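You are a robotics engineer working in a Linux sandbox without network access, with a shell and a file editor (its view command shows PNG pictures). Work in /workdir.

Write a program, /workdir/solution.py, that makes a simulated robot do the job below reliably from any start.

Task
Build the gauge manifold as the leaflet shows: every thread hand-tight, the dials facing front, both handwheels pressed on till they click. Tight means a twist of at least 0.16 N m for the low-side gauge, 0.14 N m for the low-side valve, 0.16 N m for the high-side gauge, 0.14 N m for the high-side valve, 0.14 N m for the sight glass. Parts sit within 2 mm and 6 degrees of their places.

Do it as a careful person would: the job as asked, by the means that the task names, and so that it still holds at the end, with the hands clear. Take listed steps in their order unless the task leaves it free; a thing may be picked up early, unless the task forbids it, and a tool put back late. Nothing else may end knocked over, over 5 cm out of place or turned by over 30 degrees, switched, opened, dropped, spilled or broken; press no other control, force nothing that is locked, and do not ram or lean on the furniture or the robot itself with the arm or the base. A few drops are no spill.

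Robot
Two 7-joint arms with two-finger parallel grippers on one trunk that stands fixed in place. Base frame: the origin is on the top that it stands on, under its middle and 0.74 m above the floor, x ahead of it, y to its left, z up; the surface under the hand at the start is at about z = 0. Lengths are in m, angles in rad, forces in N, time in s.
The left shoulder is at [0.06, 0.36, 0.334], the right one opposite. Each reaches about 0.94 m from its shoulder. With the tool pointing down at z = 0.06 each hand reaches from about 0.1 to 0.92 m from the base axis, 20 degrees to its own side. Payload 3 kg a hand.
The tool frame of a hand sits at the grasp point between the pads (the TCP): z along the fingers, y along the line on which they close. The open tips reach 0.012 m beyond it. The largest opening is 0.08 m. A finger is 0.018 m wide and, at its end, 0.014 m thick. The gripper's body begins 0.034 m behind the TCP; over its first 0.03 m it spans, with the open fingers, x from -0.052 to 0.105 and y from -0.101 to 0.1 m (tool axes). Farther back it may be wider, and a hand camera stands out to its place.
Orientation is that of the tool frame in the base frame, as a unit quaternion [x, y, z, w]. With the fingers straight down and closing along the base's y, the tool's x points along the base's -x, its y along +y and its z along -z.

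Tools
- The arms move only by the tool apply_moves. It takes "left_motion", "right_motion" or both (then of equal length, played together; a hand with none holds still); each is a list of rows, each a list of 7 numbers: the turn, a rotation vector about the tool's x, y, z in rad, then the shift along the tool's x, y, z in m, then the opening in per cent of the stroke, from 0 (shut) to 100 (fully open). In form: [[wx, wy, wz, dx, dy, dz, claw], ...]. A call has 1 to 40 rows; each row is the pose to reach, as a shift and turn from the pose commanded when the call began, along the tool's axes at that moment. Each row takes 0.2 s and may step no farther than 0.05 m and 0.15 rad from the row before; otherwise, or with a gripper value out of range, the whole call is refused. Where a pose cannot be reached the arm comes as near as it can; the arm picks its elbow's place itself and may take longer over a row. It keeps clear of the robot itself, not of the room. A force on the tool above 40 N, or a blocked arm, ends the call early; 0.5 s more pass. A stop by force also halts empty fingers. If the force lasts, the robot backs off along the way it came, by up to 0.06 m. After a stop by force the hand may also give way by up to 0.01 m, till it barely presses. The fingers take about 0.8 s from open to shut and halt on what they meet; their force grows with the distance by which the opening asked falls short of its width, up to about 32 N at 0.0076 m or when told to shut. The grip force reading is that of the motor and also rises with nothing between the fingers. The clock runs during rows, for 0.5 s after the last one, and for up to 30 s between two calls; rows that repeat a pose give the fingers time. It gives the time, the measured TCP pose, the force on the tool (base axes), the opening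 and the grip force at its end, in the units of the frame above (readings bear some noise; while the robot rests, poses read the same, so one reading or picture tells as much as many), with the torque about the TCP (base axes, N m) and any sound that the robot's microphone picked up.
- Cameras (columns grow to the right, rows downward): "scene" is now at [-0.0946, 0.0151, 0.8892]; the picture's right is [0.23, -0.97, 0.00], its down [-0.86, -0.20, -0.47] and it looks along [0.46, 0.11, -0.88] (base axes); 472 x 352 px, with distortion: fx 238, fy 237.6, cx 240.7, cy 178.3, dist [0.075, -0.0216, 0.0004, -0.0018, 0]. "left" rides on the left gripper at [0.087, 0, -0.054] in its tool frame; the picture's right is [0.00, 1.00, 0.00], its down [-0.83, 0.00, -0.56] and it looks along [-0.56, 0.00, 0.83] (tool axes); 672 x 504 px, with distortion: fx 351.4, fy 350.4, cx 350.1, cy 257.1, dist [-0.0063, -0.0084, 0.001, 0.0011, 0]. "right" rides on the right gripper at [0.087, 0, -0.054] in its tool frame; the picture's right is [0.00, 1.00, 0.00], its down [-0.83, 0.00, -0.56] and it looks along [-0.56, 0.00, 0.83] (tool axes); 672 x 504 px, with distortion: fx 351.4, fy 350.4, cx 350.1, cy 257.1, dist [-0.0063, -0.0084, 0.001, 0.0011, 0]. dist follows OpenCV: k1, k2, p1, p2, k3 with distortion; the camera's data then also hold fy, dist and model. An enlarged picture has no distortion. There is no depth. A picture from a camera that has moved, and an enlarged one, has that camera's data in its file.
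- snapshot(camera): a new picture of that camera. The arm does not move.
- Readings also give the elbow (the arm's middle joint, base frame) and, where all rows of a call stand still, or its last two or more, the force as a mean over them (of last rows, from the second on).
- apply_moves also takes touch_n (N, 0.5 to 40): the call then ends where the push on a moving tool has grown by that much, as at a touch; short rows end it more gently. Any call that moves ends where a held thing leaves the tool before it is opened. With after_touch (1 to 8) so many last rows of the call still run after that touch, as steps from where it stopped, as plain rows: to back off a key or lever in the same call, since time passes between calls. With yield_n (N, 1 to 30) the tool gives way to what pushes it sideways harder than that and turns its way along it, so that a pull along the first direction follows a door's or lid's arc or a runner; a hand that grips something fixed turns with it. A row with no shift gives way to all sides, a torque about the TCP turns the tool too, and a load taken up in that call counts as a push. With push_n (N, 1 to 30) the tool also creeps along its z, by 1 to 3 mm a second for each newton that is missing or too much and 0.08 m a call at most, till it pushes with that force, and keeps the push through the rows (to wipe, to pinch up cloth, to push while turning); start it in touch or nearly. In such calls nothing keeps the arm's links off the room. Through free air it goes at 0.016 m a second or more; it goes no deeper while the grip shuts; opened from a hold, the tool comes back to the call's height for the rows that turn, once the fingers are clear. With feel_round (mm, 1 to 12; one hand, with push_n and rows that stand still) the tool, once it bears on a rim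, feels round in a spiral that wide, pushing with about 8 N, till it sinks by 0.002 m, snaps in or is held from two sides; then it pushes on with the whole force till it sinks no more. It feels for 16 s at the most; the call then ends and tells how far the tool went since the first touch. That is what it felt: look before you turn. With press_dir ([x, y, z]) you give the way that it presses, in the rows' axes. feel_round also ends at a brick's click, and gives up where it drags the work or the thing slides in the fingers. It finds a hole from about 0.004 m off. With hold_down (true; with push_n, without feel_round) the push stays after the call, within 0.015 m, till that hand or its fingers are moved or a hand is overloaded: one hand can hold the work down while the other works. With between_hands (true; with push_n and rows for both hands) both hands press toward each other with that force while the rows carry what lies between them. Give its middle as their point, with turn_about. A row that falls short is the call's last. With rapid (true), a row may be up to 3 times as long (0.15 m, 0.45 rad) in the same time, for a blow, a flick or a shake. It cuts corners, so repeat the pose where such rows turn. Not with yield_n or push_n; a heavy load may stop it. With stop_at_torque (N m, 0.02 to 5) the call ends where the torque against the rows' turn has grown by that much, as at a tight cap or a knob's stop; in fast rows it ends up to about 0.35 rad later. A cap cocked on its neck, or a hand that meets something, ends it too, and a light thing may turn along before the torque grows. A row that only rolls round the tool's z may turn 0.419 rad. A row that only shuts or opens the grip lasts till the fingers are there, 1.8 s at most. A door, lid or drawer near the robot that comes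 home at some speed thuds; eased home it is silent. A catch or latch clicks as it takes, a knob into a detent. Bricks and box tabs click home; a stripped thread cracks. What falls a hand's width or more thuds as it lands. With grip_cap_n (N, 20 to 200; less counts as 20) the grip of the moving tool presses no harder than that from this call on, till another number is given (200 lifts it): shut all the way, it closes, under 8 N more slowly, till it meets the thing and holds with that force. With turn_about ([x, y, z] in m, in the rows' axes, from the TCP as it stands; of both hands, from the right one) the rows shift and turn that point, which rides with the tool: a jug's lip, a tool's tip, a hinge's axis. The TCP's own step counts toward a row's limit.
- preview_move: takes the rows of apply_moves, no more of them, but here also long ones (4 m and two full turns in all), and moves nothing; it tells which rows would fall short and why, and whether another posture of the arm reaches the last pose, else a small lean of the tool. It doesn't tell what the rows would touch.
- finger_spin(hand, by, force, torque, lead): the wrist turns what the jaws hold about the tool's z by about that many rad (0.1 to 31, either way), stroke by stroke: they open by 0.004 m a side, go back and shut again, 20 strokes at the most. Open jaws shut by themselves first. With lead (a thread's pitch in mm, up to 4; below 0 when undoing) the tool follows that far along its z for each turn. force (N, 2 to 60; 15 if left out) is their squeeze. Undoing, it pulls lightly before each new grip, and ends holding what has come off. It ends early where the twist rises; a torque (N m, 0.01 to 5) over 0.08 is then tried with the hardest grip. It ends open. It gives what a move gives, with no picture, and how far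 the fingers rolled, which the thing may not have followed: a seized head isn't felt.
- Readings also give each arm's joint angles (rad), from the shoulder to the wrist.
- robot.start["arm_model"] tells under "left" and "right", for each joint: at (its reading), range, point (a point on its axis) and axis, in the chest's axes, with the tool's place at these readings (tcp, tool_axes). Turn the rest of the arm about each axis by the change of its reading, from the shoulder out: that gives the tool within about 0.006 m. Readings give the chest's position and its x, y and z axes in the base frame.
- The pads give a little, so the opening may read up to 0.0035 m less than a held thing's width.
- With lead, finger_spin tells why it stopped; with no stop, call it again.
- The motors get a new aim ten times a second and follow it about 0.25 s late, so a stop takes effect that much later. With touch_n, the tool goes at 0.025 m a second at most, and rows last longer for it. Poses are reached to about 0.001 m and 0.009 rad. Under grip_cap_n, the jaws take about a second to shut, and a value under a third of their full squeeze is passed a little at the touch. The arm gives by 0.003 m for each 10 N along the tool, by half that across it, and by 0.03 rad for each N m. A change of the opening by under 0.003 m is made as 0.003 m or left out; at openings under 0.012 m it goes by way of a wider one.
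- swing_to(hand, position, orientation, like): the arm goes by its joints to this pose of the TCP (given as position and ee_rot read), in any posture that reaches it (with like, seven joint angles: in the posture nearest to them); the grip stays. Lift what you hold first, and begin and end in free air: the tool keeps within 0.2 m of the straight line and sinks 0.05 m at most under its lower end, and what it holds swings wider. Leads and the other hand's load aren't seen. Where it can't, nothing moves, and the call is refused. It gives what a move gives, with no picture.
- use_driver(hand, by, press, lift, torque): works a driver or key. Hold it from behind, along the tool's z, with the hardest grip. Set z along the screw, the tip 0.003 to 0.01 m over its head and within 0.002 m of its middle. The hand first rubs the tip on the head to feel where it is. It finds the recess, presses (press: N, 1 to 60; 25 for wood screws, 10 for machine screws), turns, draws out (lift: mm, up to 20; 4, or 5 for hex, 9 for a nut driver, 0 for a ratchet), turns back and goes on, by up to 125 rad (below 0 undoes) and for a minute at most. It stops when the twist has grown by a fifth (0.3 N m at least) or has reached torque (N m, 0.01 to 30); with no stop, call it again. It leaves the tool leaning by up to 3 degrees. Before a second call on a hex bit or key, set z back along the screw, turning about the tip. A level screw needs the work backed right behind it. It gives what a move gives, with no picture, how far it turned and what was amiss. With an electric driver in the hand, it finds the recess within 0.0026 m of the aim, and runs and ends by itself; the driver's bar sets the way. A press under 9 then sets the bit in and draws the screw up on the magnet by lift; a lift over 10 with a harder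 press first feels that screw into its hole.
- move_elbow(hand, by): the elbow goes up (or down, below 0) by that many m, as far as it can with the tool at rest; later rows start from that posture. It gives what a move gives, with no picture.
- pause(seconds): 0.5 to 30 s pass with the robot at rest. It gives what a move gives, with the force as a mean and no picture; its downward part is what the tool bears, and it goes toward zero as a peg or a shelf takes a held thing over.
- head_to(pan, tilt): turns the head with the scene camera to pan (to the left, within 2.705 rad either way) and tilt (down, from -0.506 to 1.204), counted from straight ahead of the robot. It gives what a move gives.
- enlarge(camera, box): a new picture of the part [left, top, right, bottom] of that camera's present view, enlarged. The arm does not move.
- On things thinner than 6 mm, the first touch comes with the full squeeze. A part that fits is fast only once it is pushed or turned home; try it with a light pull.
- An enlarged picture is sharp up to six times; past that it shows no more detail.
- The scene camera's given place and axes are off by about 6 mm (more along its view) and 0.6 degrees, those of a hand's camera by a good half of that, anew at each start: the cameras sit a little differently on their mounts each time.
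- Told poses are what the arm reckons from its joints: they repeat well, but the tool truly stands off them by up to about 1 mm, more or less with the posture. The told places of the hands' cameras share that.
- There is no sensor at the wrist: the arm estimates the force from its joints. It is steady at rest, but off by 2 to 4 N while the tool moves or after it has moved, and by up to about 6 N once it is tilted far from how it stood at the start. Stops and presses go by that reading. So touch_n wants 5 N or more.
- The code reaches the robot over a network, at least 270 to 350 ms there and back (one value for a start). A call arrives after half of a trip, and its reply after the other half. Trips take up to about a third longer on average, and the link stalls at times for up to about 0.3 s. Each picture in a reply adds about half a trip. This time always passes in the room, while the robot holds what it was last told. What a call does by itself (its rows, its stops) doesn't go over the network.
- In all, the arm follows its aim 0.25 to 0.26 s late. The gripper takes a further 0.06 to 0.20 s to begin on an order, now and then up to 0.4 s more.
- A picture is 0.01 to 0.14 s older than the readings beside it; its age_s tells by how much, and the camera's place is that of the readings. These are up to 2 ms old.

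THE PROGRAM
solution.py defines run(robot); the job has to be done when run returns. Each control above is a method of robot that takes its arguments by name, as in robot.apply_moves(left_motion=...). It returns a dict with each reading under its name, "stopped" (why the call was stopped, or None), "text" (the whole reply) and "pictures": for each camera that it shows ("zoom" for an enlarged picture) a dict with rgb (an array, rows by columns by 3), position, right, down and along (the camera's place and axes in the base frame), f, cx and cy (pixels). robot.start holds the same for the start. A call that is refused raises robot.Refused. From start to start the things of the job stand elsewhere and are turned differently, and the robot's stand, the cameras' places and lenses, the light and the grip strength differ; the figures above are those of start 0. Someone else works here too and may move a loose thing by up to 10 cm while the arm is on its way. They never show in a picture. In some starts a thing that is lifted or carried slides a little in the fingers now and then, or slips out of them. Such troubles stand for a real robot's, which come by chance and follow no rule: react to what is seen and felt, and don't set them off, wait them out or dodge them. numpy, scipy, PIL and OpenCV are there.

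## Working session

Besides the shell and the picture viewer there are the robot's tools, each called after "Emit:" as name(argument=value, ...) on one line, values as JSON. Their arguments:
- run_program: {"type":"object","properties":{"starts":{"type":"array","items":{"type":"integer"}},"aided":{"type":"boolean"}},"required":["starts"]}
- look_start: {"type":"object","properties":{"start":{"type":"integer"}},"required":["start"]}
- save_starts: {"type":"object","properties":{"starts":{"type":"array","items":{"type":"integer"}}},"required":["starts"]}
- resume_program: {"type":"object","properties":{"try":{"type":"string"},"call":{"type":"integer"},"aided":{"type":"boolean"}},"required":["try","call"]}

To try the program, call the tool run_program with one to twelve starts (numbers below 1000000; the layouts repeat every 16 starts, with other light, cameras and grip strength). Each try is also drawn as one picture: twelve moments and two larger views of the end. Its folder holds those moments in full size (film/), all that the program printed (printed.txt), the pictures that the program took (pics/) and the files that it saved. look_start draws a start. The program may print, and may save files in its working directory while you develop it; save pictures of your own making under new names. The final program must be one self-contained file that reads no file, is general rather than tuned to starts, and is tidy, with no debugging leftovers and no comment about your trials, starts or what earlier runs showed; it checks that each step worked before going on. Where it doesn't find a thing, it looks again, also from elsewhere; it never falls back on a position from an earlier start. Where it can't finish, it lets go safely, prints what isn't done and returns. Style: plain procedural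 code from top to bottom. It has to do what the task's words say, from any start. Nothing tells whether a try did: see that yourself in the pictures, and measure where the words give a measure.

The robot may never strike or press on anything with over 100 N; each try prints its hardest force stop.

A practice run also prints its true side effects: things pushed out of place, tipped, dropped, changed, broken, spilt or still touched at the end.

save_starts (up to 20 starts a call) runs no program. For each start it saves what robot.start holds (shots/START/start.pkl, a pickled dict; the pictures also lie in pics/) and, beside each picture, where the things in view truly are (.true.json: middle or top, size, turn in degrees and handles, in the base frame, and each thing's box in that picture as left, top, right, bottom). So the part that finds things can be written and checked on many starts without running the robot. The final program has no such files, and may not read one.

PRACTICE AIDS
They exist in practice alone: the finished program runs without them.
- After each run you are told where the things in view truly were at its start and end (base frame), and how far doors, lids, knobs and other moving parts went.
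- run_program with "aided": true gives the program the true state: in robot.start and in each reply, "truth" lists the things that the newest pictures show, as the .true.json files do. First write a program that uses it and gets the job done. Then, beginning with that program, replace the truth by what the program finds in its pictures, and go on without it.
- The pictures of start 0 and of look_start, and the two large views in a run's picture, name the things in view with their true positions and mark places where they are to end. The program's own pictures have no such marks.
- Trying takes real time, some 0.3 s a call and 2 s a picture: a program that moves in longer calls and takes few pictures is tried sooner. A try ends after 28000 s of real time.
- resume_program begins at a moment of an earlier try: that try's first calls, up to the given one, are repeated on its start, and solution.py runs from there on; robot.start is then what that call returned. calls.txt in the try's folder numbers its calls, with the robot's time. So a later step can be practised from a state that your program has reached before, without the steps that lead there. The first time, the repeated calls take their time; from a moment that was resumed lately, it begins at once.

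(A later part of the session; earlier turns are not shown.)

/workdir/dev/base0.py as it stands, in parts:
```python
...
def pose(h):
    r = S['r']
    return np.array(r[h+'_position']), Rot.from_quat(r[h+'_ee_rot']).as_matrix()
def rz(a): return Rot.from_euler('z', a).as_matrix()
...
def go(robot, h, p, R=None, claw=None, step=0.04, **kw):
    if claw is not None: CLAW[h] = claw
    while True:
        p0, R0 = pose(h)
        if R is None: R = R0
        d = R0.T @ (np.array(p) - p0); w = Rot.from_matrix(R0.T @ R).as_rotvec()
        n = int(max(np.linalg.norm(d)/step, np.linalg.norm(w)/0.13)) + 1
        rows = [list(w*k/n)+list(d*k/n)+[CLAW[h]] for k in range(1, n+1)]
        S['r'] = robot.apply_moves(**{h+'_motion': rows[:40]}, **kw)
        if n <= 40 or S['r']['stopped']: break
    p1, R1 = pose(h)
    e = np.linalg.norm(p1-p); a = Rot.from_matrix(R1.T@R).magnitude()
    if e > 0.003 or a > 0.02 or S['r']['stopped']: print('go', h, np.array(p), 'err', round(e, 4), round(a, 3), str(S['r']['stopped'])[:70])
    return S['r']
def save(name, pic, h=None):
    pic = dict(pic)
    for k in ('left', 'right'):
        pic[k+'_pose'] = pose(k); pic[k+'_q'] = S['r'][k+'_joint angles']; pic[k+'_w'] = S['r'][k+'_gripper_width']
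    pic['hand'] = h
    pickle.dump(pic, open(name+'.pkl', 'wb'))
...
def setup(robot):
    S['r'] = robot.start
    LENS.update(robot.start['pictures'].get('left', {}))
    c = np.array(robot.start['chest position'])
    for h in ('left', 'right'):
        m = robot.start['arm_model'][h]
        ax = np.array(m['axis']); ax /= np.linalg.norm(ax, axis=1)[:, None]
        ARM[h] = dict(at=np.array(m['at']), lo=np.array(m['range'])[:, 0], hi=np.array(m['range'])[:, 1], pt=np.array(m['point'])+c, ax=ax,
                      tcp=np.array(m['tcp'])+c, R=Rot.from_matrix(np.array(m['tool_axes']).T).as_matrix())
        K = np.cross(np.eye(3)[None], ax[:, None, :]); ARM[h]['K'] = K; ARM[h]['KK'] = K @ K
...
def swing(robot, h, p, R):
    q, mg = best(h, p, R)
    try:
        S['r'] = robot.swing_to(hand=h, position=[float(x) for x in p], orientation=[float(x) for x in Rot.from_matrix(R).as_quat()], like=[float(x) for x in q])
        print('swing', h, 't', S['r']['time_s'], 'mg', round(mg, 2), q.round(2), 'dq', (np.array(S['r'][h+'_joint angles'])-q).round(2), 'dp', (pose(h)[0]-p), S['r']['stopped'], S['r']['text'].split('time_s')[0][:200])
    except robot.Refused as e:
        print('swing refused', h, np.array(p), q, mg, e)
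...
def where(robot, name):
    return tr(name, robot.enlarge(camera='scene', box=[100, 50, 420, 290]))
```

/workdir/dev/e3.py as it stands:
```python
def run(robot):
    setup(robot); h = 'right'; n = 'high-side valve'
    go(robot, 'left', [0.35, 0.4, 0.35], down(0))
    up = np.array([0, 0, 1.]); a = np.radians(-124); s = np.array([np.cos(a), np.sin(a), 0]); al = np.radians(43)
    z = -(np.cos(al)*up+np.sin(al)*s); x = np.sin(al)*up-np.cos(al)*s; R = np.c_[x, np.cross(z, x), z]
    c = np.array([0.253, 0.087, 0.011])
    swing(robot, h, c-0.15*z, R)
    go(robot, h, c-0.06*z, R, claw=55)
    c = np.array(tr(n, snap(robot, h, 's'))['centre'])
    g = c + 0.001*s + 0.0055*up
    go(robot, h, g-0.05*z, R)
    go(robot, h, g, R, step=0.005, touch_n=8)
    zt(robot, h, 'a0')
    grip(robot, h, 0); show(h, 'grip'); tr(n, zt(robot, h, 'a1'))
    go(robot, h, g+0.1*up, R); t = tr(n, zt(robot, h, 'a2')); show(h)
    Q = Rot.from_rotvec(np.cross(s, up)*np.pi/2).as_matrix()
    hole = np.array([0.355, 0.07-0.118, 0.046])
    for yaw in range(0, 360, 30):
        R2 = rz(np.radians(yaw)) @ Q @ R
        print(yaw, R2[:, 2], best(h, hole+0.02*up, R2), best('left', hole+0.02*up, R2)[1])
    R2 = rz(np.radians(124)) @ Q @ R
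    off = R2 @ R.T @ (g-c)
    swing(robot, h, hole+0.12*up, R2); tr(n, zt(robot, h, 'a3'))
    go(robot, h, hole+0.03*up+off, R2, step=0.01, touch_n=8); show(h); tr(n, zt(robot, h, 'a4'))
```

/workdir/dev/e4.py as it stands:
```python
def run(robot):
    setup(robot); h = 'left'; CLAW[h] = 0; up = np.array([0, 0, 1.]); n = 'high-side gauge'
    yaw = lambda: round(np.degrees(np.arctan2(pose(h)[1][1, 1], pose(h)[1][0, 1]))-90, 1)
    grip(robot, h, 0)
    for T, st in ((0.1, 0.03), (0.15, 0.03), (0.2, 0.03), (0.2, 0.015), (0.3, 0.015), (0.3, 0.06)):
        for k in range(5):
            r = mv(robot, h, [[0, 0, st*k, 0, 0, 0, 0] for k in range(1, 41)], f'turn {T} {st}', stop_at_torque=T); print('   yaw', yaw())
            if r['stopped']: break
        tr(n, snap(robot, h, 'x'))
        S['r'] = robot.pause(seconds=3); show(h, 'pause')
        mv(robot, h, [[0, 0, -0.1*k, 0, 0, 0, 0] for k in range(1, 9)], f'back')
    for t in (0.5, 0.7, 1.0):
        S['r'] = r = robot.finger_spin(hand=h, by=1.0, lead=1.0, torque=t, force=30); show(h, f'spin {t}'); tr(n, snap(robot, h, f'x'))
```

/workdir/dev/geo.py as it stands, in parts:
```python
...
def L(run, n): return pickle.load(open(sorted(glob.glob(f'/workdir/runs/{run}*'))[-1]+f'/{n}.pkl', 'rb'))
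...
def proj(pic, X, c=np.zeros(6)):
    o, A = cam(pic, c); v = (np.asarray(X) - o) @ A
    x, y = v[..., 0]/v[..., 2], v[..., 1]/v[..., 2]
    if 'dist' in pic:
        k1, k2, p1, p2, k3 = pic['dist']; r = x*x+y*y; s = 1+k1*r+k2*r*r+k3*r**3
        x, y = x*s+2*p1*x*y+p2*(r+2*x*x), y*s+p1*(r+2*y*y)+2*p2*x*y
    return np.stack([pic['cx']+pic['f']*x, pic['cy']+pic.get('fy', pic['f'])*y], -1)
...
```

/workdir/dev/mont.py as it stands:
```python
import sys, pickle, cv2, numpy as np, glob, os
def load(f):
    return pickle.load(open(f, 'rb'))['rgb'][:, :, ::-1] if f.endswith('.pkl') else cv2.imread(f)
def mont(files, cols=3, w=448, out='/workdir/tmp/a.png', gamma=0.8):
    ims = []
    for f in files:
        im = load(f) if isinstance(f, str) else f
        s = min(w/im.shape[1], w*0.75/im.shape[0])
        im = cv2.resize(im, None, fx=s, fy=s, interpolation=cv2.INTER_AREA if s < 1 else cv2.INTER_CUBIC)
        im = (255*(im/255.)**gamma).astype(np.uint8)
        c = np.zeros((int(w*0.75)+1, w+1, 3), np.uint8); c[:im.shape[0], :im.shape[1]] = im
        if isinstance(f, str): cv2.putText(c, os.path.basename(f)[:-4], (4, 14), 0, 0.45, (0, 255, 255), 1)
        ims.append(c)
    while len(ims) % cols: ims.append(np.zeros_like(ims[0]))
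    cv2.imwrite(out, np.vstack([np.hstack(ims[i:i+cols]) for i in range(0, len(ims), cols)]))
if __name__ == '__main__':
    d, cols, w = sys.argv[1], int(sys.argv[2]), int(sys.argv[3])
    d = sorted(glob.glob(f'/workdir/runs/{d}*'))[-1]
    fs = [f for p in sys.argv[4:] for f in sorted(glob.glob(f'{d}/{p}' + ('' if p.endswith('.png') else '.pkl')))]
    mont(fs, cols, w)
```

View /workdir/tmp/a.png

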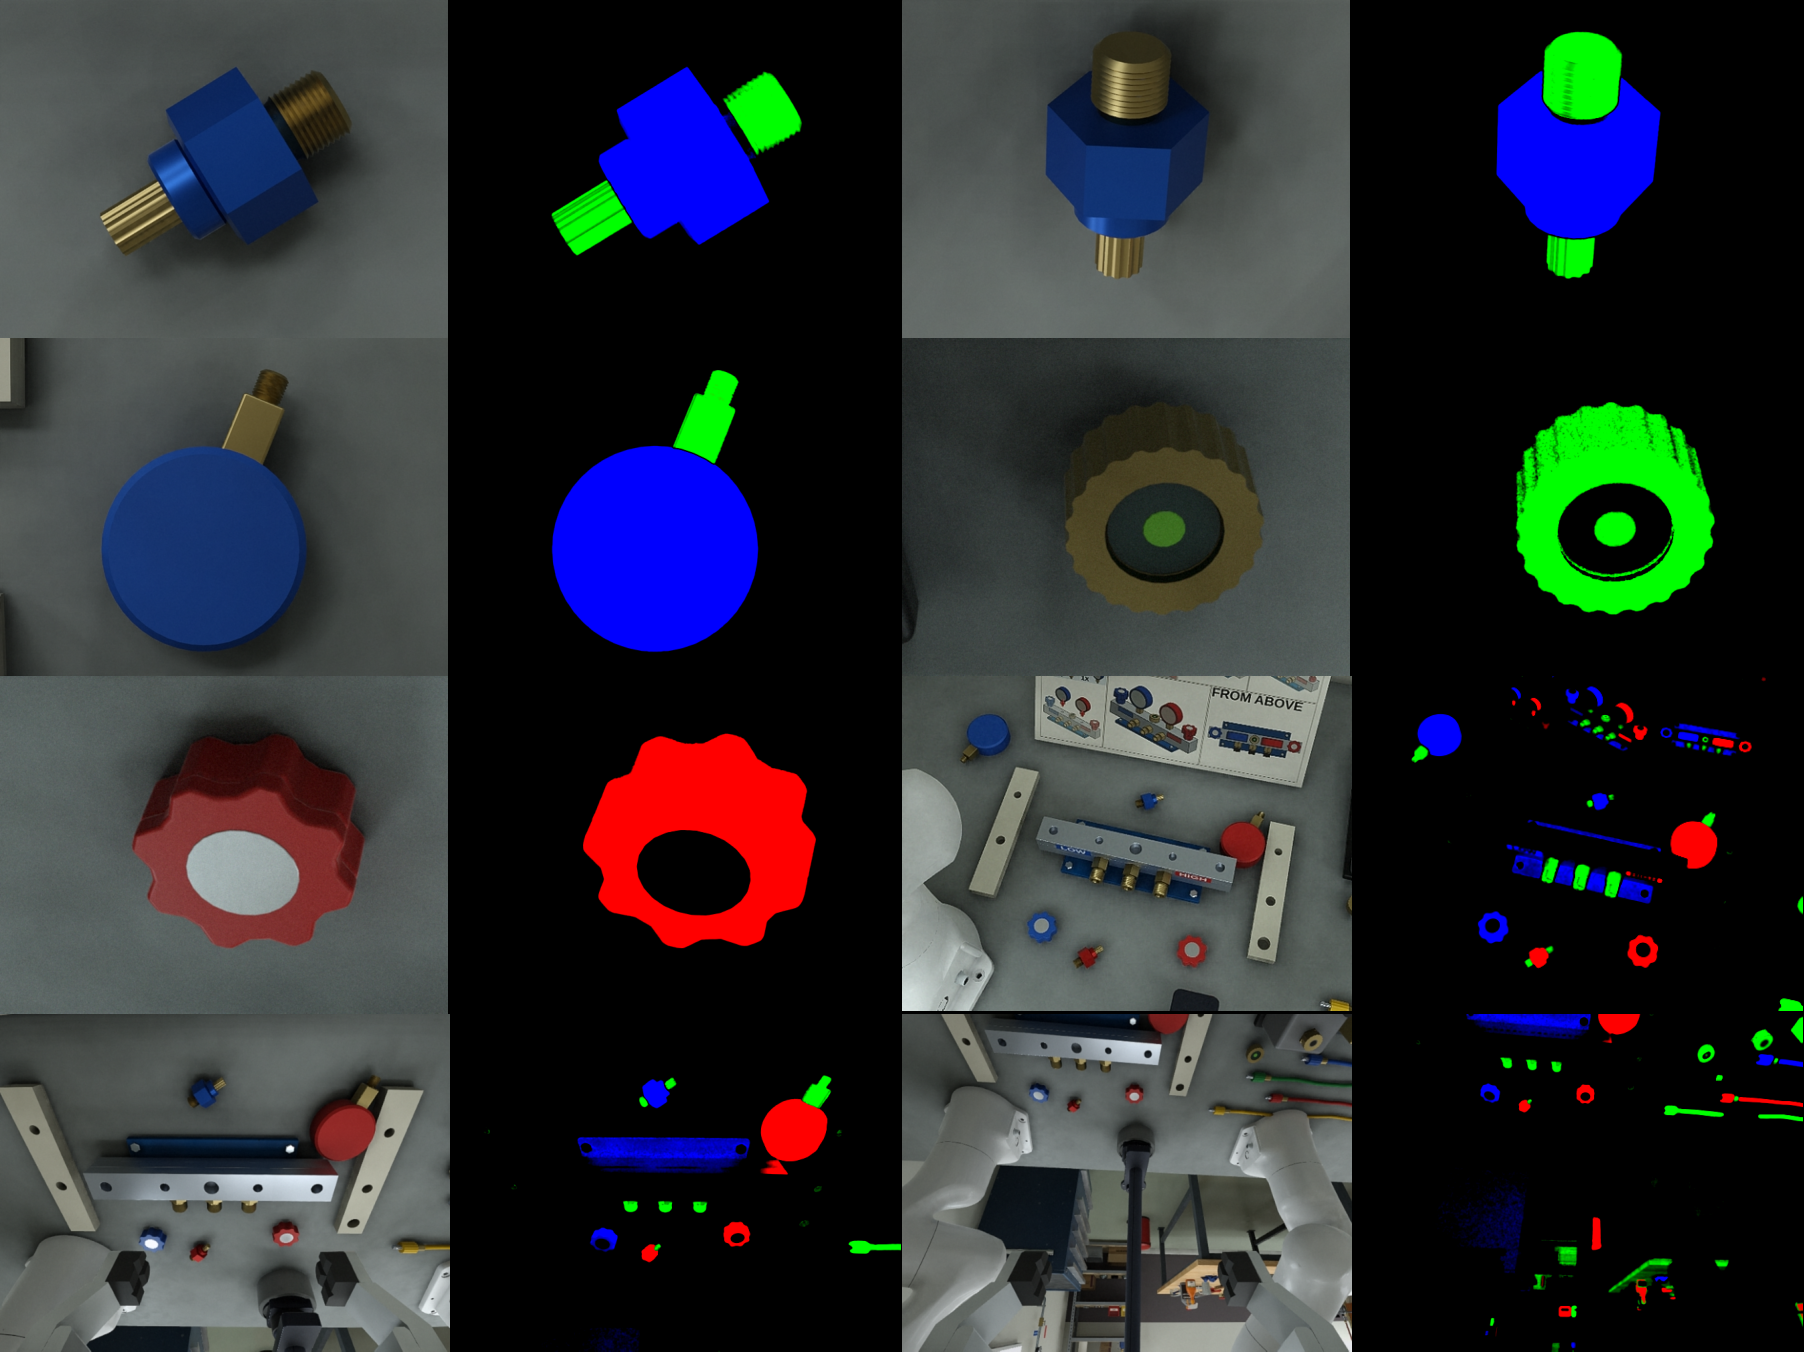

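```bash
mkdir -p /workdir/sol; cd /workdir/sol; cat > a_model.py <<'E'
"""Builds the gauge manifold in the leaflet's order: sight glass, valves, handwheels, gauges.

Poses are 4 x 4 matrices in the base frame. A part's own z runs from its foot up its axis, and a
gauge's dial faces along its own -x. The bench's frame lies on the table under the manifold's middle.
"""
import itertools

import cv2
import numpy as np
from scipy.ndimage import gaussian_filter, map_coordinates
from scipy.optimize import least_squares
from scipy.spatial.transform import Rotation

X, Y, Z = np.eye(3)
PI = np.pi
HANDS = ("left", "right")
inv = np.linalg.inv
norm = np.linalg.norm

# What the program knows: the robot's latest reply, the cameras, the arms, the bench and the parts.
S = {}


class Setback(Exception):
    """A step did not work out; the part is looked at again and the step is planned anew."""


# ---------------------------------------------------------------- poses and solids

def frame(position=(0, 0, 0), turn=(0, 0, 0)):
    """Pose(s) from position(s) and rotation vector(s)."""
    position, turn = np.broadcast_arrays(np.array(position, float), np.array(turn, float))
    pose = np.zeros(position.shape[:-1] + (4, 4))
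    pose[..., :3, :3] = Rotation.from_rotvec(turn.reshape(-1, 3).copy()).as_matrix().reshape(position.shape + (3,))
    pose[..., :3, 3] = position
    pose[..., 3, 3] = 1
    return pose


def about(axis, degrees):
    return frame(turn=np.multiply.outer(np.radians(degrees), axis))


def along(axis, length):
    return frame(np.multiply.outer(length, axis))


def apply(pose, points):
    return points @ np.swapaxes(pose[..., :3, :3], -1, -2) + pose[..., None, :3, 3]


def turn_of(pose):
    return Rotation.from_matrix(pose[..., :3, :3]).as_rotvec()


def tilt_of(pose):
    """Degrees between a pose's z and the vertical."""
    return np.degrees(np.arccos(np.clip(pose[..., 2, 2], -1, 1)))


def yaw_of(pose):
    return np.degrees(np.arctan2(pose[1, 0] - pose[0, 1], pose[0, 0] + pose[1, 1]))


def box(x0, x1, y0, y1, z0, z1, paint="", at=np.eye(4)):
    """A solid is (pose, half sizes, corners, whether it is round, paint)."""
    low, high = np.array([x0, y0, z0]), np.array([x1, y1, z1])
    half = (high - low) / 2
    return at @ frame(low + half), half, half * list(itertools.product((-1, 1), repeat=3)), False, paint


def drum(radius, z0, z1, paint="", at=np.eye(4), sides=24):
    half = np.array([radius, radius, (z1 - z0) / 2])
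    angles = np.arange(sides) * 2 * PI / sides
    corners = half * [(np.sin(a), np.cos(a), end) for a in angles for end in (-1, 1)]
    return at @ along(Z, (z0 + z1) / 2), half, corners, True, paint


def placed(pose, solids):
    return [(pose @ solid[0],) + solid[1:] for solid in solids]


def corners_of(solids):
    return np.vstack([apply(solid[0], solid[2]) for solid in solids])


def gap(points, solids):
    """Distance from each point to the nearest solid, up to 0.15 m; below 0 inside one."""
    flat = np.ascontiguousarray(points.reshape(-1, 3).T, np.float32)
    nearest = np.full(flat.shape[1], 0.15, np.float32)
    low, high = flat.min(1, initial=9), flat.max(1, initial=-9)
    for pose, half, _, is_round, _ in solids:
        extent = np.abs(pose[:3, :3]) @ half + 0.15
        if (pose[:3, 3] - extent > high).any() or (pose[:3, 3] + extent < low).any():
            continue
        local = np.abs(np.float32(pose[:3, :3].T) @ (flat - np.float32(pose[:3, 3:])))
        if is_round:
            local = np.stack([np.sqrt(local[0] ** 2 + local[1] ** 2), local[2]])
        out = local - np.float32(half[-len(local):, None])
        distance = np.sqrt((np.maximum(out, 0) ** 2).sum(0)) + np.minimum(out.max(0), 0)
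        np.minimum(nearest, distance, out=nearest)
    return nearest.reshape(points.shape[:-1])


# ---------------------------------------------------------------- the parts, the bench and the robot

DIAL = along(Z, 0.0605) @ about(Y, -90)
# middle: height at which the part is gripped; rests: how it can lie on the table, the handiest way first;
# sink: how far it drops into its hole; seat: height of its foot when it is home; turns: of its thread.
KINDS = {
    "glass": dict(
        shape=[drum(0.008, 0, 0.009, "brass"), drum(0.0138, 0.009, 0.022, "brass"),
               drum(0.0083, 0.0212, 0.0214), drum(0.003, 0.0214, 0.0216, "brass")],
        size=0.036, middle=0.0155, width=(0.023, 0.031), sink=0.005, seat=0.037, turns=3.5,
        rests=[about(Y, 0), about(Y, 56), about(Y, 90), about(Y, 180)]),
    "valve": dict(
        shape=[drum(0.006, 0, 0.0095, "brass"), drum(0.0127, 0.011, 0.024, "colour", sides=6),
               drum(0.0075, 0.024, 0.030, "colour"), drum(0.004, 0.030, 0.042, "brass")],
        size=0.052, middle=0.0175, width=(0.017, 0.028), sink=0.008, seat=0.035, turns=3.0,
        rests=[about(Y, 90), about(Y, 0)]),
    "wheel": dict(
        shape=[drum(0.0182, 0, 0.016, "colour"), drum(0.0095, 0.016, 0.0162)],
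        size=0.044, middle=0.008, width=(0.031, 0.041), sink=0.010, seat=0.066,
        rests=[about(Y, 0), about(Y, 90), about(Y, 180)]),
    "gauge": dict(
        shape=[drum(0.005, 0, 0.010, "brass"), box(-0.007, 0.007, -0.007, 0.007, 0.010, 0.029, "brass"),
               drum(0.0315, -0.013, 0.013, "colour", DIAL), drum(0.027, 0.013, 0.0132, "", DIAL)],
        size=0.125, middle=0.0605, width=(0.022, 0.029), sink=0.007, seat=0.036, turns=3.0,
        rests=[about(Y, 90), about(Y, -90), about(X, 64), about(X, -64), about(Y, 0)]),
}

TOP = 0.046
STEM_TOP = 0.077
RACK_TOP = 0.016
# In the leaflet's order: kind, colour and the mouth of the part's place in the bench's frame.
PARTS = {
    "sight glass": ("glass", "brass", (0, 0, TOP)),
    "low-side valve": ("valve", "blue", (0, 0.118, TOP)),
    "high-side valve": ("valve", "red", (0, -0.118, TOP)),
    "low-side handwheel": ("wheel", "blue", (0, 0.118, STEM_TOP)),
    "high-side handwheel": ("wheel", "red", (0, -0.118, STEM_TOP)),
    "low-side gauge": ("gauge", "blue", (0, 0.052, TOP)),
    "high-side gauge": ("gauge", "red", (0, -0.052, TOP)),
}
GAUGE_RACKS = [(0.055, 0.195, RACK_TOP), (0.055, -0.195, RACK_TOP)]

# The flat tops that the cameras are aligned on: rectangles (x0, x1, y0, y1, z) and holes (x, y, z, radius).
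TOPS = [(-0.018, 0.018, -0.138, 0.138, TOP), (-0.1, 0.1, 0.177, 0.213, RACK_TOP), (-0.1, 0.1, -0.213, -0.177, RACK_TOP)]
HOLES = ([(0, 0, TOP, 0.0082), (-0.08, -0.195, RACK_TOP, 0.0082)]
         + [(0, side * y, TOP, radius) for side in (-1, 1) for y, radius in ((0.052, 0.0051), (0.118, 0.0062))]
         + [(x, side * 0.195, RACK_TOP, radius) for side in (-1, 1) for x, radius in ((0.055, 0.0051), (-0.02, 0.0062))])

BOARD = box(0, 0.012, -0.212, 0.212, 0, 0.304, "any", about(Y, 29))
MANIFOLD = [box(-0.041, 0.041, -0.099, 0.099, 0, 0.007, "blue"), box(-0.018, 0.018, -0.138, 0.138, 0.006, TOP, "mirror")]
MANIFOLD += [drum(0.0105, 0.018, 0.056, "brass", frame((0, y, 0.026), -Y * PI / 2)) for y in (-0.045, 0, 0.045)]
RACKS = [box(x0, x1, y0, y1, 0, z) for x0, x1, y0, y1, z in TOPS[1:]]
# The leak tester beside the racks: pump, nitrogen tap, panel, four hoses and their chart.
TESTER = [box(0.028, 0.25, -0.387, -0.288, 0, 0.013), box(0.043, 0.265, -0.382, -0.295, 0, 0.088, "any"),
          box(0.055, 0.124, -0.37, -0.32, 0, 0.102, "any"), box(0.035, 0.14, -0.48, -0.423, 0, 0.07, "any"),
          box(0.04, 0.17, -0.76, -0.505, 0, 0.12, "any")]
TESTER += [box(x - 0.013, x + 0.013, -0.9, y, 0, 0.017, "any")
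           for x, y in ((-0.138, -0.276), (-0.093, -0.386), (-0.048, -0.321), (-0.003, -0.406))]
TESTER += placed(frame((0.187, -0.62, 0)), [BOARD])
ROOM = [box(-2, 2, -2, 2, -1, 0), box(0.385, 2, -2, 2, 0, 2), box(-2, 2, 0.615, 2, 0, 2)]

# The camera's post and the arms' pedestals.
STANDS = [drum(0.048, 0, 0.07), box(-0.12, 0.045, -0.04, 0.04, 0.06, 0.11), drum(0.028, 0.1, 1.0, "", about(Y, -7))]
for side in (-1, 1):
    STANDS += [drum(0.08, 0, 0.14, "", frame((0.06, side * 0.36, 0))), drum(0.065, 0, 0.08, "", frame((-0.01, side * 0.32, 0))),
               drum(0.065, 0.14, 0.24, "", frame((0.06, side * 0.36, 0))), drum(0.11, 0.24, 0.42, "", frame((0.06, side * 0.36, 0)))]
PARKED = {hand: frame((0.3, side * 0.38, 0.68), Y * PI) for hand, side in zip(HANDS, (1, -1))}
PARKED_ARM = {hand: [box(-0.2, 0.12, -0.12, 0.12, 0.42, 1.1, "", along(Y, pose[1, 3])),
                     box(0.12, 0.38, -0.11, 0.11, 0.66, 1.1, "", along(Y, pose[1, 3]))] for hand, pose in PARKED.items()}

# The hand as balls (x, y, z, radius) in the tool's frame; a finger's y counts from its pad.
FINGER = np.array([(x, y, z, 0.003) for x in (-0.006, 0, 0.006) for y in (0.003, 0.011) for z in (0.009, 0.002, -0.005)]
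                  + [(0, 0.013, -0.014, 0.009), (0, 0.018, -0.026, 0.011)])
PALM = np.array([(x, y, -0.043, 0.012) for x in (-0.008, 0.008) for y in np.linspace(-0.092, 0.092, 13)]
                + [(0, y, -0.078, 0.032) for y in np.linspace(-0.076, 0.076, 7)]
                + [(-0.046, y, z, 0.009) for y in (-0.011, 0, 0.011) for z in (-0.052, -0.066, -0.079)]
                + [(0.089, 0, -0.066, 0.025), (0.06, 0, -0.081, 0.012), (0, 0, -0.14, 0.052), (0, 0, -0.185, 0.052)]
                + [(x, y, -0.128, 0.032) for x in (-0.016, 0.016) for y in (-0.07, 0.07)])


def kind_of(name):
    return KINDS[PARTS[name][0]]


def mouth_of(name):
    return S["bench"] @ frame(PARTS[name][2])


def middle_of(name, pose):
    return apply(pose, Z[None] * kind_of(name)["middle"])[..., 0, :]


def things(*left_out):
    """The solids on the table: the bench's fixtures, the leaflet and the parts whose places are known."""
    solids = placed(S["bench"], MANIFOLD + RACKS + TESTER) + placed(S["leaflet"], [BOARD]) + STANDS
    for name, pose in S["at"].items():
        if name not in left_out:
            solids += [solid[:4] + (PARTS[name][1] if solid[4] == "colour" else solid[4],)
                       for solid in placed(pose, kind_of(name)["shape"])]
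    return solids


def obstacles(*left_out):
    if "bench" not in S:
        return STANDS + [box(0.3, 2, -2, 2, 0, 0.26)]
    return things(*left_out) + placed(S["bench"], ROOM)


def hand_balls(opening):
    finger = FINGER + [0, opening / 2, 0, 0]
    return np.vstack([finger, finger * [1, -1, 1, 1], PALM])


def clearance(tools, balls, solids):
    return (gap(apply(tools, balls[:, :3]), solids) - balls[:, 3]).min(-1)


E
cat > b_arm.py <<'E'
# ---------------------------------------------------------------- the arms

def call(control, **arguments):
    """Uses one of the robot's controls and keeps its readings."""
    plain = {key: np.asarray(value).tolist() for key, value in arguments.items()}
    try:
        S["reply"] = getattr(S["robot"], control)(**plain)
    except S["robot"].Refused as refusal:
        raise Setback(f"{control} was refused: {refusal}") from None
    return S["reply"]


def tool(hand):
    return frame(S["reply"][hand + "_position"], Rotation.from_quat(S["reply"][hand + "_ee_rot"]).as_rotvec())


def joints(hand):
    return np.array(S["reply"][hand + "_joint angles"])


def width(hand):
    return S["reply"][hand + "_gripper_width"]


def read_arm(hand):
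    model, chest = S["reply"]["arm_model"][hand], np.array(S["reply"]["chest position"])
    axes = np.array(model["axis"]) / norm(model["axis"], axis=1)[:, None]
    low, high = np.array(model["range"]).T
    tcp = frame(model["tcp"] + chest, Rotation.from_matrix(np.transpose(model["tool_axes"])).as_rotvec())
    return dict(at=np.array(model["at"]), low=low, high=high, points=model["point"] + chest, axes=axes, tcp=tcp,
                cross=np.cross(np.eye(3), axes[:, None]))


def forward(hand, angles):
    """For rows of joint angles: the tool's poses, and each joint's axis and a point on it."""
    arm = S["arm"][hand]
    pose = np.tile(np.eye(4), (len(angles), 1, 1))
    axes, points = np.empty((2, len(angles), 7, 3))
    for j, turn in enumerate((angles - arm["at"]).T[:, :, None, None]):
        rotation, cross = pose[:, :3, :3], arm["cross"][j]
        axes[:, j] = rotation @ arm["axes"][j]
        points[:, j] = rotation @ arm["points"][j] + pose[:, :3, 3]
        pose[:, :3, :3] = rotation @ (np.eye(3) + np.sin(turn) * cross + (1 - np.cos(turn)) * (cross @ cross))
        pose[:, :3, 3] = points[:, j] - pose[:, :3, :3] @ arm["points"][j]
    return pose @ arm["tcp"], axes, points


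def solve(hand, goals, angles, steps, ease=0.0):
    """Joint angles for tool poses, eased off the joints' ends, and the room left to them (below 0: not reached)."""
    arm = S["arm"][hand]
    for step in range(steps):
        pose, axes, points = forward(hand, angles)
        twist = np.cross(pose[:, :3, :3], goals[:, :3, :3], axis=1).sum(2) / 2
        cosine = ((pose[:, :3, :3] * goals[:, :3, :3]).sum((1, 2)) - 1) / 2
        sine = norm(twist, axis=1) + 1e-9
        error = np.hstack([goals[:, :3, 3] - pose[:, :3, 3], 0.3 * twist * (np.arctan2(sine, cosine) / sine)[:, None]])
        columns = np.concatenate([np.cross(axes, pose[:, None, :3, 3] - points), 0.3 * axes], 2)
        rows = columns.transpose(0, 2, 1)
        pull = np.exp(4 * (arm["low"] - angles)) - np.exp(4 * (angles - arm["high"])) - angles * [0, 0, 0.08, 0, 0.08, 0, 0]
        pull = pull[..., None] * ease * (step < steps - 5)
        change = (columns @ np.linalg.solve(rows @ columns + 1e-4 * np.eye(6), error[..., None] - rows @ pull) + pull)[..., 0]
        angles = np.clip(angles + change / np.maximum(1, 2 * np.abs(change).max(1))[:, None], arm["low"], arm["high"])
    room = np.minimum(angles - arm["low"], arm["high"] - angles).min(1)
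    return angles, np.where(norm(error, axis=1) < 1e-3, room, -1)


def link_clearance(hand, angles, solids):
    """The least distance of elbow, forearm and wrist from the solids and from the other, parked arm."""
    _, axes, points = forward(hand, angles)
    balls = [(points[:, 3] + side * axes[:, 3], 0.07) for side in (-0.055, 0.055)]
    balls += [(points[:, 4] + back * axes[:, 4], 0.066) for back in (0, 0.16, 0.24, 0.32)]
    balls += [(points[:, 4] + back * axes[:, 4] + 0.075 * axes[:, 5], 0.052) for back in (0, 0.07, 0.14)]
    balls += [(points[:, 6] + up * axes[:, 6], 0.055) for up in (0.05, 0.11, 0.15)]
    centres, radii = zip(*balls)
    return (gap(np.stack(centres, 1), solids + PARKED_ARM[other(hand)]) - radii).min(1)


def other(hand):
    return HANDS[1 - HANDS.index(hand)]


def postures(hand, chains, solids):
    """For each chain of tool poses: the posture at its last pose, and a cost (infinite if it can't be followed)."""
    arm = S["arm"][hand]
    offset = chains[:, 0, :3, 3] - 0.21 * chains[:, 0, :3, 2] - arm["points"][0]
    heading = np.arctan2(offset[:, 1], offset[:, 0]) * arm["axes"][0, 2]
    seeds = np.array([[-swivel, -0.2, swivel, 2.2, 0, 1, (arm["low"][6] + arm["high"][6]) / 2 + roll]
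                      for swivel in (-0.9, 0, 0.9) for roll in (-1.9, 0, 1.9)])
    angles = (seeds + heading[:, None, None] * np.eye(7)[0]).reshape(-1, 7)
    room, space = np.ones((2, len(angles)))
    for k in range(chains.shape[1]):
        live = room > 0.1
        goals = np.repeat(chains[:, k], len(seeds), 0)[live]
        angles[live], left = solve(hand, goals, angles[live], 9 if k else 30, 0.15 if k else 0.6)
        room[live] = np.minimum(room[live], left)
        space[live] = np.minimum(space[live], link_clearance(hand, angles[live], solids))
    cost = (4 * np.maximum(0.45 - room, 0) + 25 * np.maximum(0.06 - space, 0) + np.maximum(0.7 - angles[:, 3], 0)
            + 3 * np.maximum(0.55 - forward(hand, angles)[2][:, 3, 2], 0) + 0.1 * np.abs(angles[:, [2, 4]]).sum(1)
            + 0.06 * norm(angles - joints(hand), axis=1))
    cost = np.where((room > 0.1) & (space > 0.02), cost, np.inf).reshape(len(chains), -1)
    return angles.reshape(len(chains), -1, 7)[np.arange(len(chains)), cost.argmin(1)], cost.min(1)


def find_route(hand, goal, balls, solids):
    """Postures from the present one to the goal between which the arm can swing without touching anything."""
    arm = S["arm"][hand]
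    ends = np.array([joints(hand), goal])
    end_poses = forward(hand, ends)[0]
    solids_for_hand = solids + PARKED_ARM[other(hand)]
    end_gaps = np.minimum(clearance(end_poses, balls, solids_for_hand), link_clearance(hand, ends, solids))

    def is_clear(route):
        angles = np.vstack([np.linspace(a, b, int(np.abs(b - a).max() / 0.05) + 3) for a, b in zip(route, route[1:])])
        poses = forward(hand, angles)[0]
        away = norm(poses[:, None, :3, 3] - end_poses[:, :3, 3], axis=2)
        wanted = np.minimum(0.028, (end_gaps - 0.004 + 0.15 * away).min(1))
        return (link_clearance(hand, angles, solids) > wanted).all() and (clearance(poses, balls, solids_for_hand) > wanted).all()

    routes = [ends]
    for height in (0.18, 0.24, 0.32, 0.4):
        raised = along(Z, np.maximum(height - end_poses[:, 2, 3], 0)) @ end_poses
        first, last = solve(hand, raised, ends, 20, 0.2)[0]
        routes += [[ends[0], first, goal], [ends[0], last, goal], [ends[0], first, last, goal]]
        for _ in range(60):
            via = (first + last) / 2 + S["dice"].normal(0, [0.5, 0.4, 0.5, 0.4, 0.4, 0.4, 0.7])
            routes.append([ends[0], first, np.clip(via, arm["low"] + 0.1, arm["high"] - 0.1), last, goal])
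    for route in sorted(routes, key=lambda r: norm(np.diff(r, axis=0), axis=1).sum() + 0.3 * len(r)):
        if is_clear(route):
            return route
    raise Setback(f"no free way for the {hand} arm")


def swing(hand, start, goal):
    """Swings from one posture to the next, in shorter swings where the tool's way would bulge or sag."""
    poses = forward(hand, np.linspace(start, goal, 11))[0]
    way = poses[:, :3, 3]
    if norm(way - np.linspace(way[0], way[-1], 11), axis=1).max() > 0.1 or way[:, 2].min() < way[[0, -1], 2].min() - 0.03:
        swing(hand, start, (start + goal) / 2)
        swing(hand, (start + goal) / 2, goal)
    elif np.abs(goal - start).max() > 0.01:
        reply = call("swing_to", hand=hand, position=way[-1], orientation=Rotation.from_matrix(poses[-1, :3, :3]).as_quat(), like=goal)
        if reply["stopped"] or norm(tool(hand)[:3, 3] - way[-1]) > 0.01:
            raise Setback(f"the {hand} arm's swing fell short: {reply['stopped']}")


def travel(hand, goal):
    """Takes the hand, with what it holds, through free air to a posture."""
    balls, held = hand_balls(width(hand)), S["held"]
    if held:
        points = apply(held["pose"], corners_of(kind_of(held["name"])["shape"])[::5])
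        balls = np.vstack([balls, np.c_[points, np.full(len(points), 0.003)]])
    route = find_route(hand, goal, balls, obstacles())
    S["parked"].discard(hand)
    for start, end in zip(route, route[1:]):
        swing(hand, start, end)


def park(hand):
    if hand not in S["parked"]:
        travel(hand, postures(hand, PARKED[hand][None, None], [])[0][0])
        S["parked"].add(hand)


def play(hand, steps, **options):
    """Plays rows of (turn, shift) with the opening as it was last asked."""
    rows = [list(step) + [100 * S["opening"][hand] / 0.08] for step in steps]
    return call("apply_moves", **{hand + "_motion": rows}, **options)


def set_opening(hand, opening):
    S["opening"][hand] = min(opening, 0.08)
    play(hand, np.zeros((1, 6)))


def move(hand, goal, **options):
    """Moves the tool in a straight line; tells whether it got there unhindered."""
    change = inv(tool(hand)) @ goal
    step = np.r_[turn_of(change), change[:3, 3]]
    count = min(int(max(norm(step[:3]) / 0.1, norm(step[3:]) / 0.015)) + 1, 40)
    reply = play(hand, np.linspace(0, step, count + 1)[1:], **options)
    return not reply["stopped"] and norm(tool(hand)[:3, 3] - goal[:3, 3]) < 0.004


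def roll(hand, angle, pace=0.35, **options):
    """Rolls the tool round its own z; returns how far it went."""
    before, count = tool(hand), int(abs(angle) / pace) + 1
    play(hand, np.linspace(0, [0, 0, angle, 0, 0, 0], count + 1)[1:], **options)
    gone = np.radians(yaw_of(inv(before) @ tool(hand)))
    return (gone - angle / 2 + PI) % (2 * PI) - PI + angle / 2


E
cat > ../dev/t_arm.py <<'E'
exec(open('/workdir/sol/a_model.py').read()+open('/workdir/sol/b_arm.py').read())
import pickle,time,sys
sys.path.insert(0,'/workdir/dev')
from geo import L, proj
from mont import mont
st=pickle.load(open('/workdir/shots/0/start.pkl','rb'));S['reply']=st;S['arm']={h:read_arm(h) for h in HANDS}
for h in HANDS:
    q,c=postures(h,PARKED[h][None,None],[]);print(h,q.round(2),c,forward(h,q)[2][0,3].round(2), S['arm'][h]['axes'][4:].round(2))
ims=[]
for p,qs in ((L('018','sc3'),None),(dict(st['pictures']['scene']),{h:st[h+'_joint angles'] for h in HANDS})):
    im=cv2.resize(p['rgb'][:,:,::-1],None,fx=2,fy=2,interpolation=cv2.INTER_CUBIC)
    for h in HANDS:
        T,axes,points=forward(h,np.array([qs[h] if qs else p[h+'_q']]))
        balls = [(points[:, 3] + side * axes[:, 3], 0.07) for side in (-0.055, 0.055)]
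        balls += [(points[:, 4] + back * axes[:, 4], 0.066) for back in (0, 0.16, 0.24, 0.32)]
        balls += [(points[:, 4] + back * axes[:, 4] + 0.075 * axes[:, 5], 0.052) for back in (0, 0.07, 0.14)]
        balls += [(points[:, 6] + up * axes[:, 6], 0.055) for up in (0.05, 0.11, 0.15)]
        for c,r in balls:
            d=np.random.randn(200,3);u=proj(p,c[0]+r*d/norm(d,axis=1)[:,None])*2
            cv2.polylines(im,[cv2.convexHull(u.astype(np.int32))],True,(0,200,0),1)
    for s in STANDS:
        V=corners_of([s]);V[:,2]=np.minimum(V[:,2],9)
        if V[:,2].max()>.9: V=corners_of([drum(0.028, 0.1, .6, "", about(Y, -7))])
        cv2.polylines(im,[cv2.convexHull((proj(p,V)*2).astype(np.int32))],True,(200,0,200),1)
    ims.append(im)
mont(ims,2,800)
E
cd ..; python dev/t_arm.py
```

```text
left [[-0.04 -0.71 -0.02  1.77 -0.01  2.08 -0.06]] [0.0898] [-0.08  0.36  0.63] [[-0.78  0.21  0.58]
 [ 0.26  0.97  0.  ]
 [-0.   -0.    1.  ]]
right [[-0.04 -0.71 -0.02  1.77 -0.01  2.08 -0.06]] [0.1209] [-0.08 -0.36  0.63] [[ 0.69  0.54 -0.48]
 [-0.62  0.79 -0.  ]
 [-0.   -0.   -1.  ]]
```

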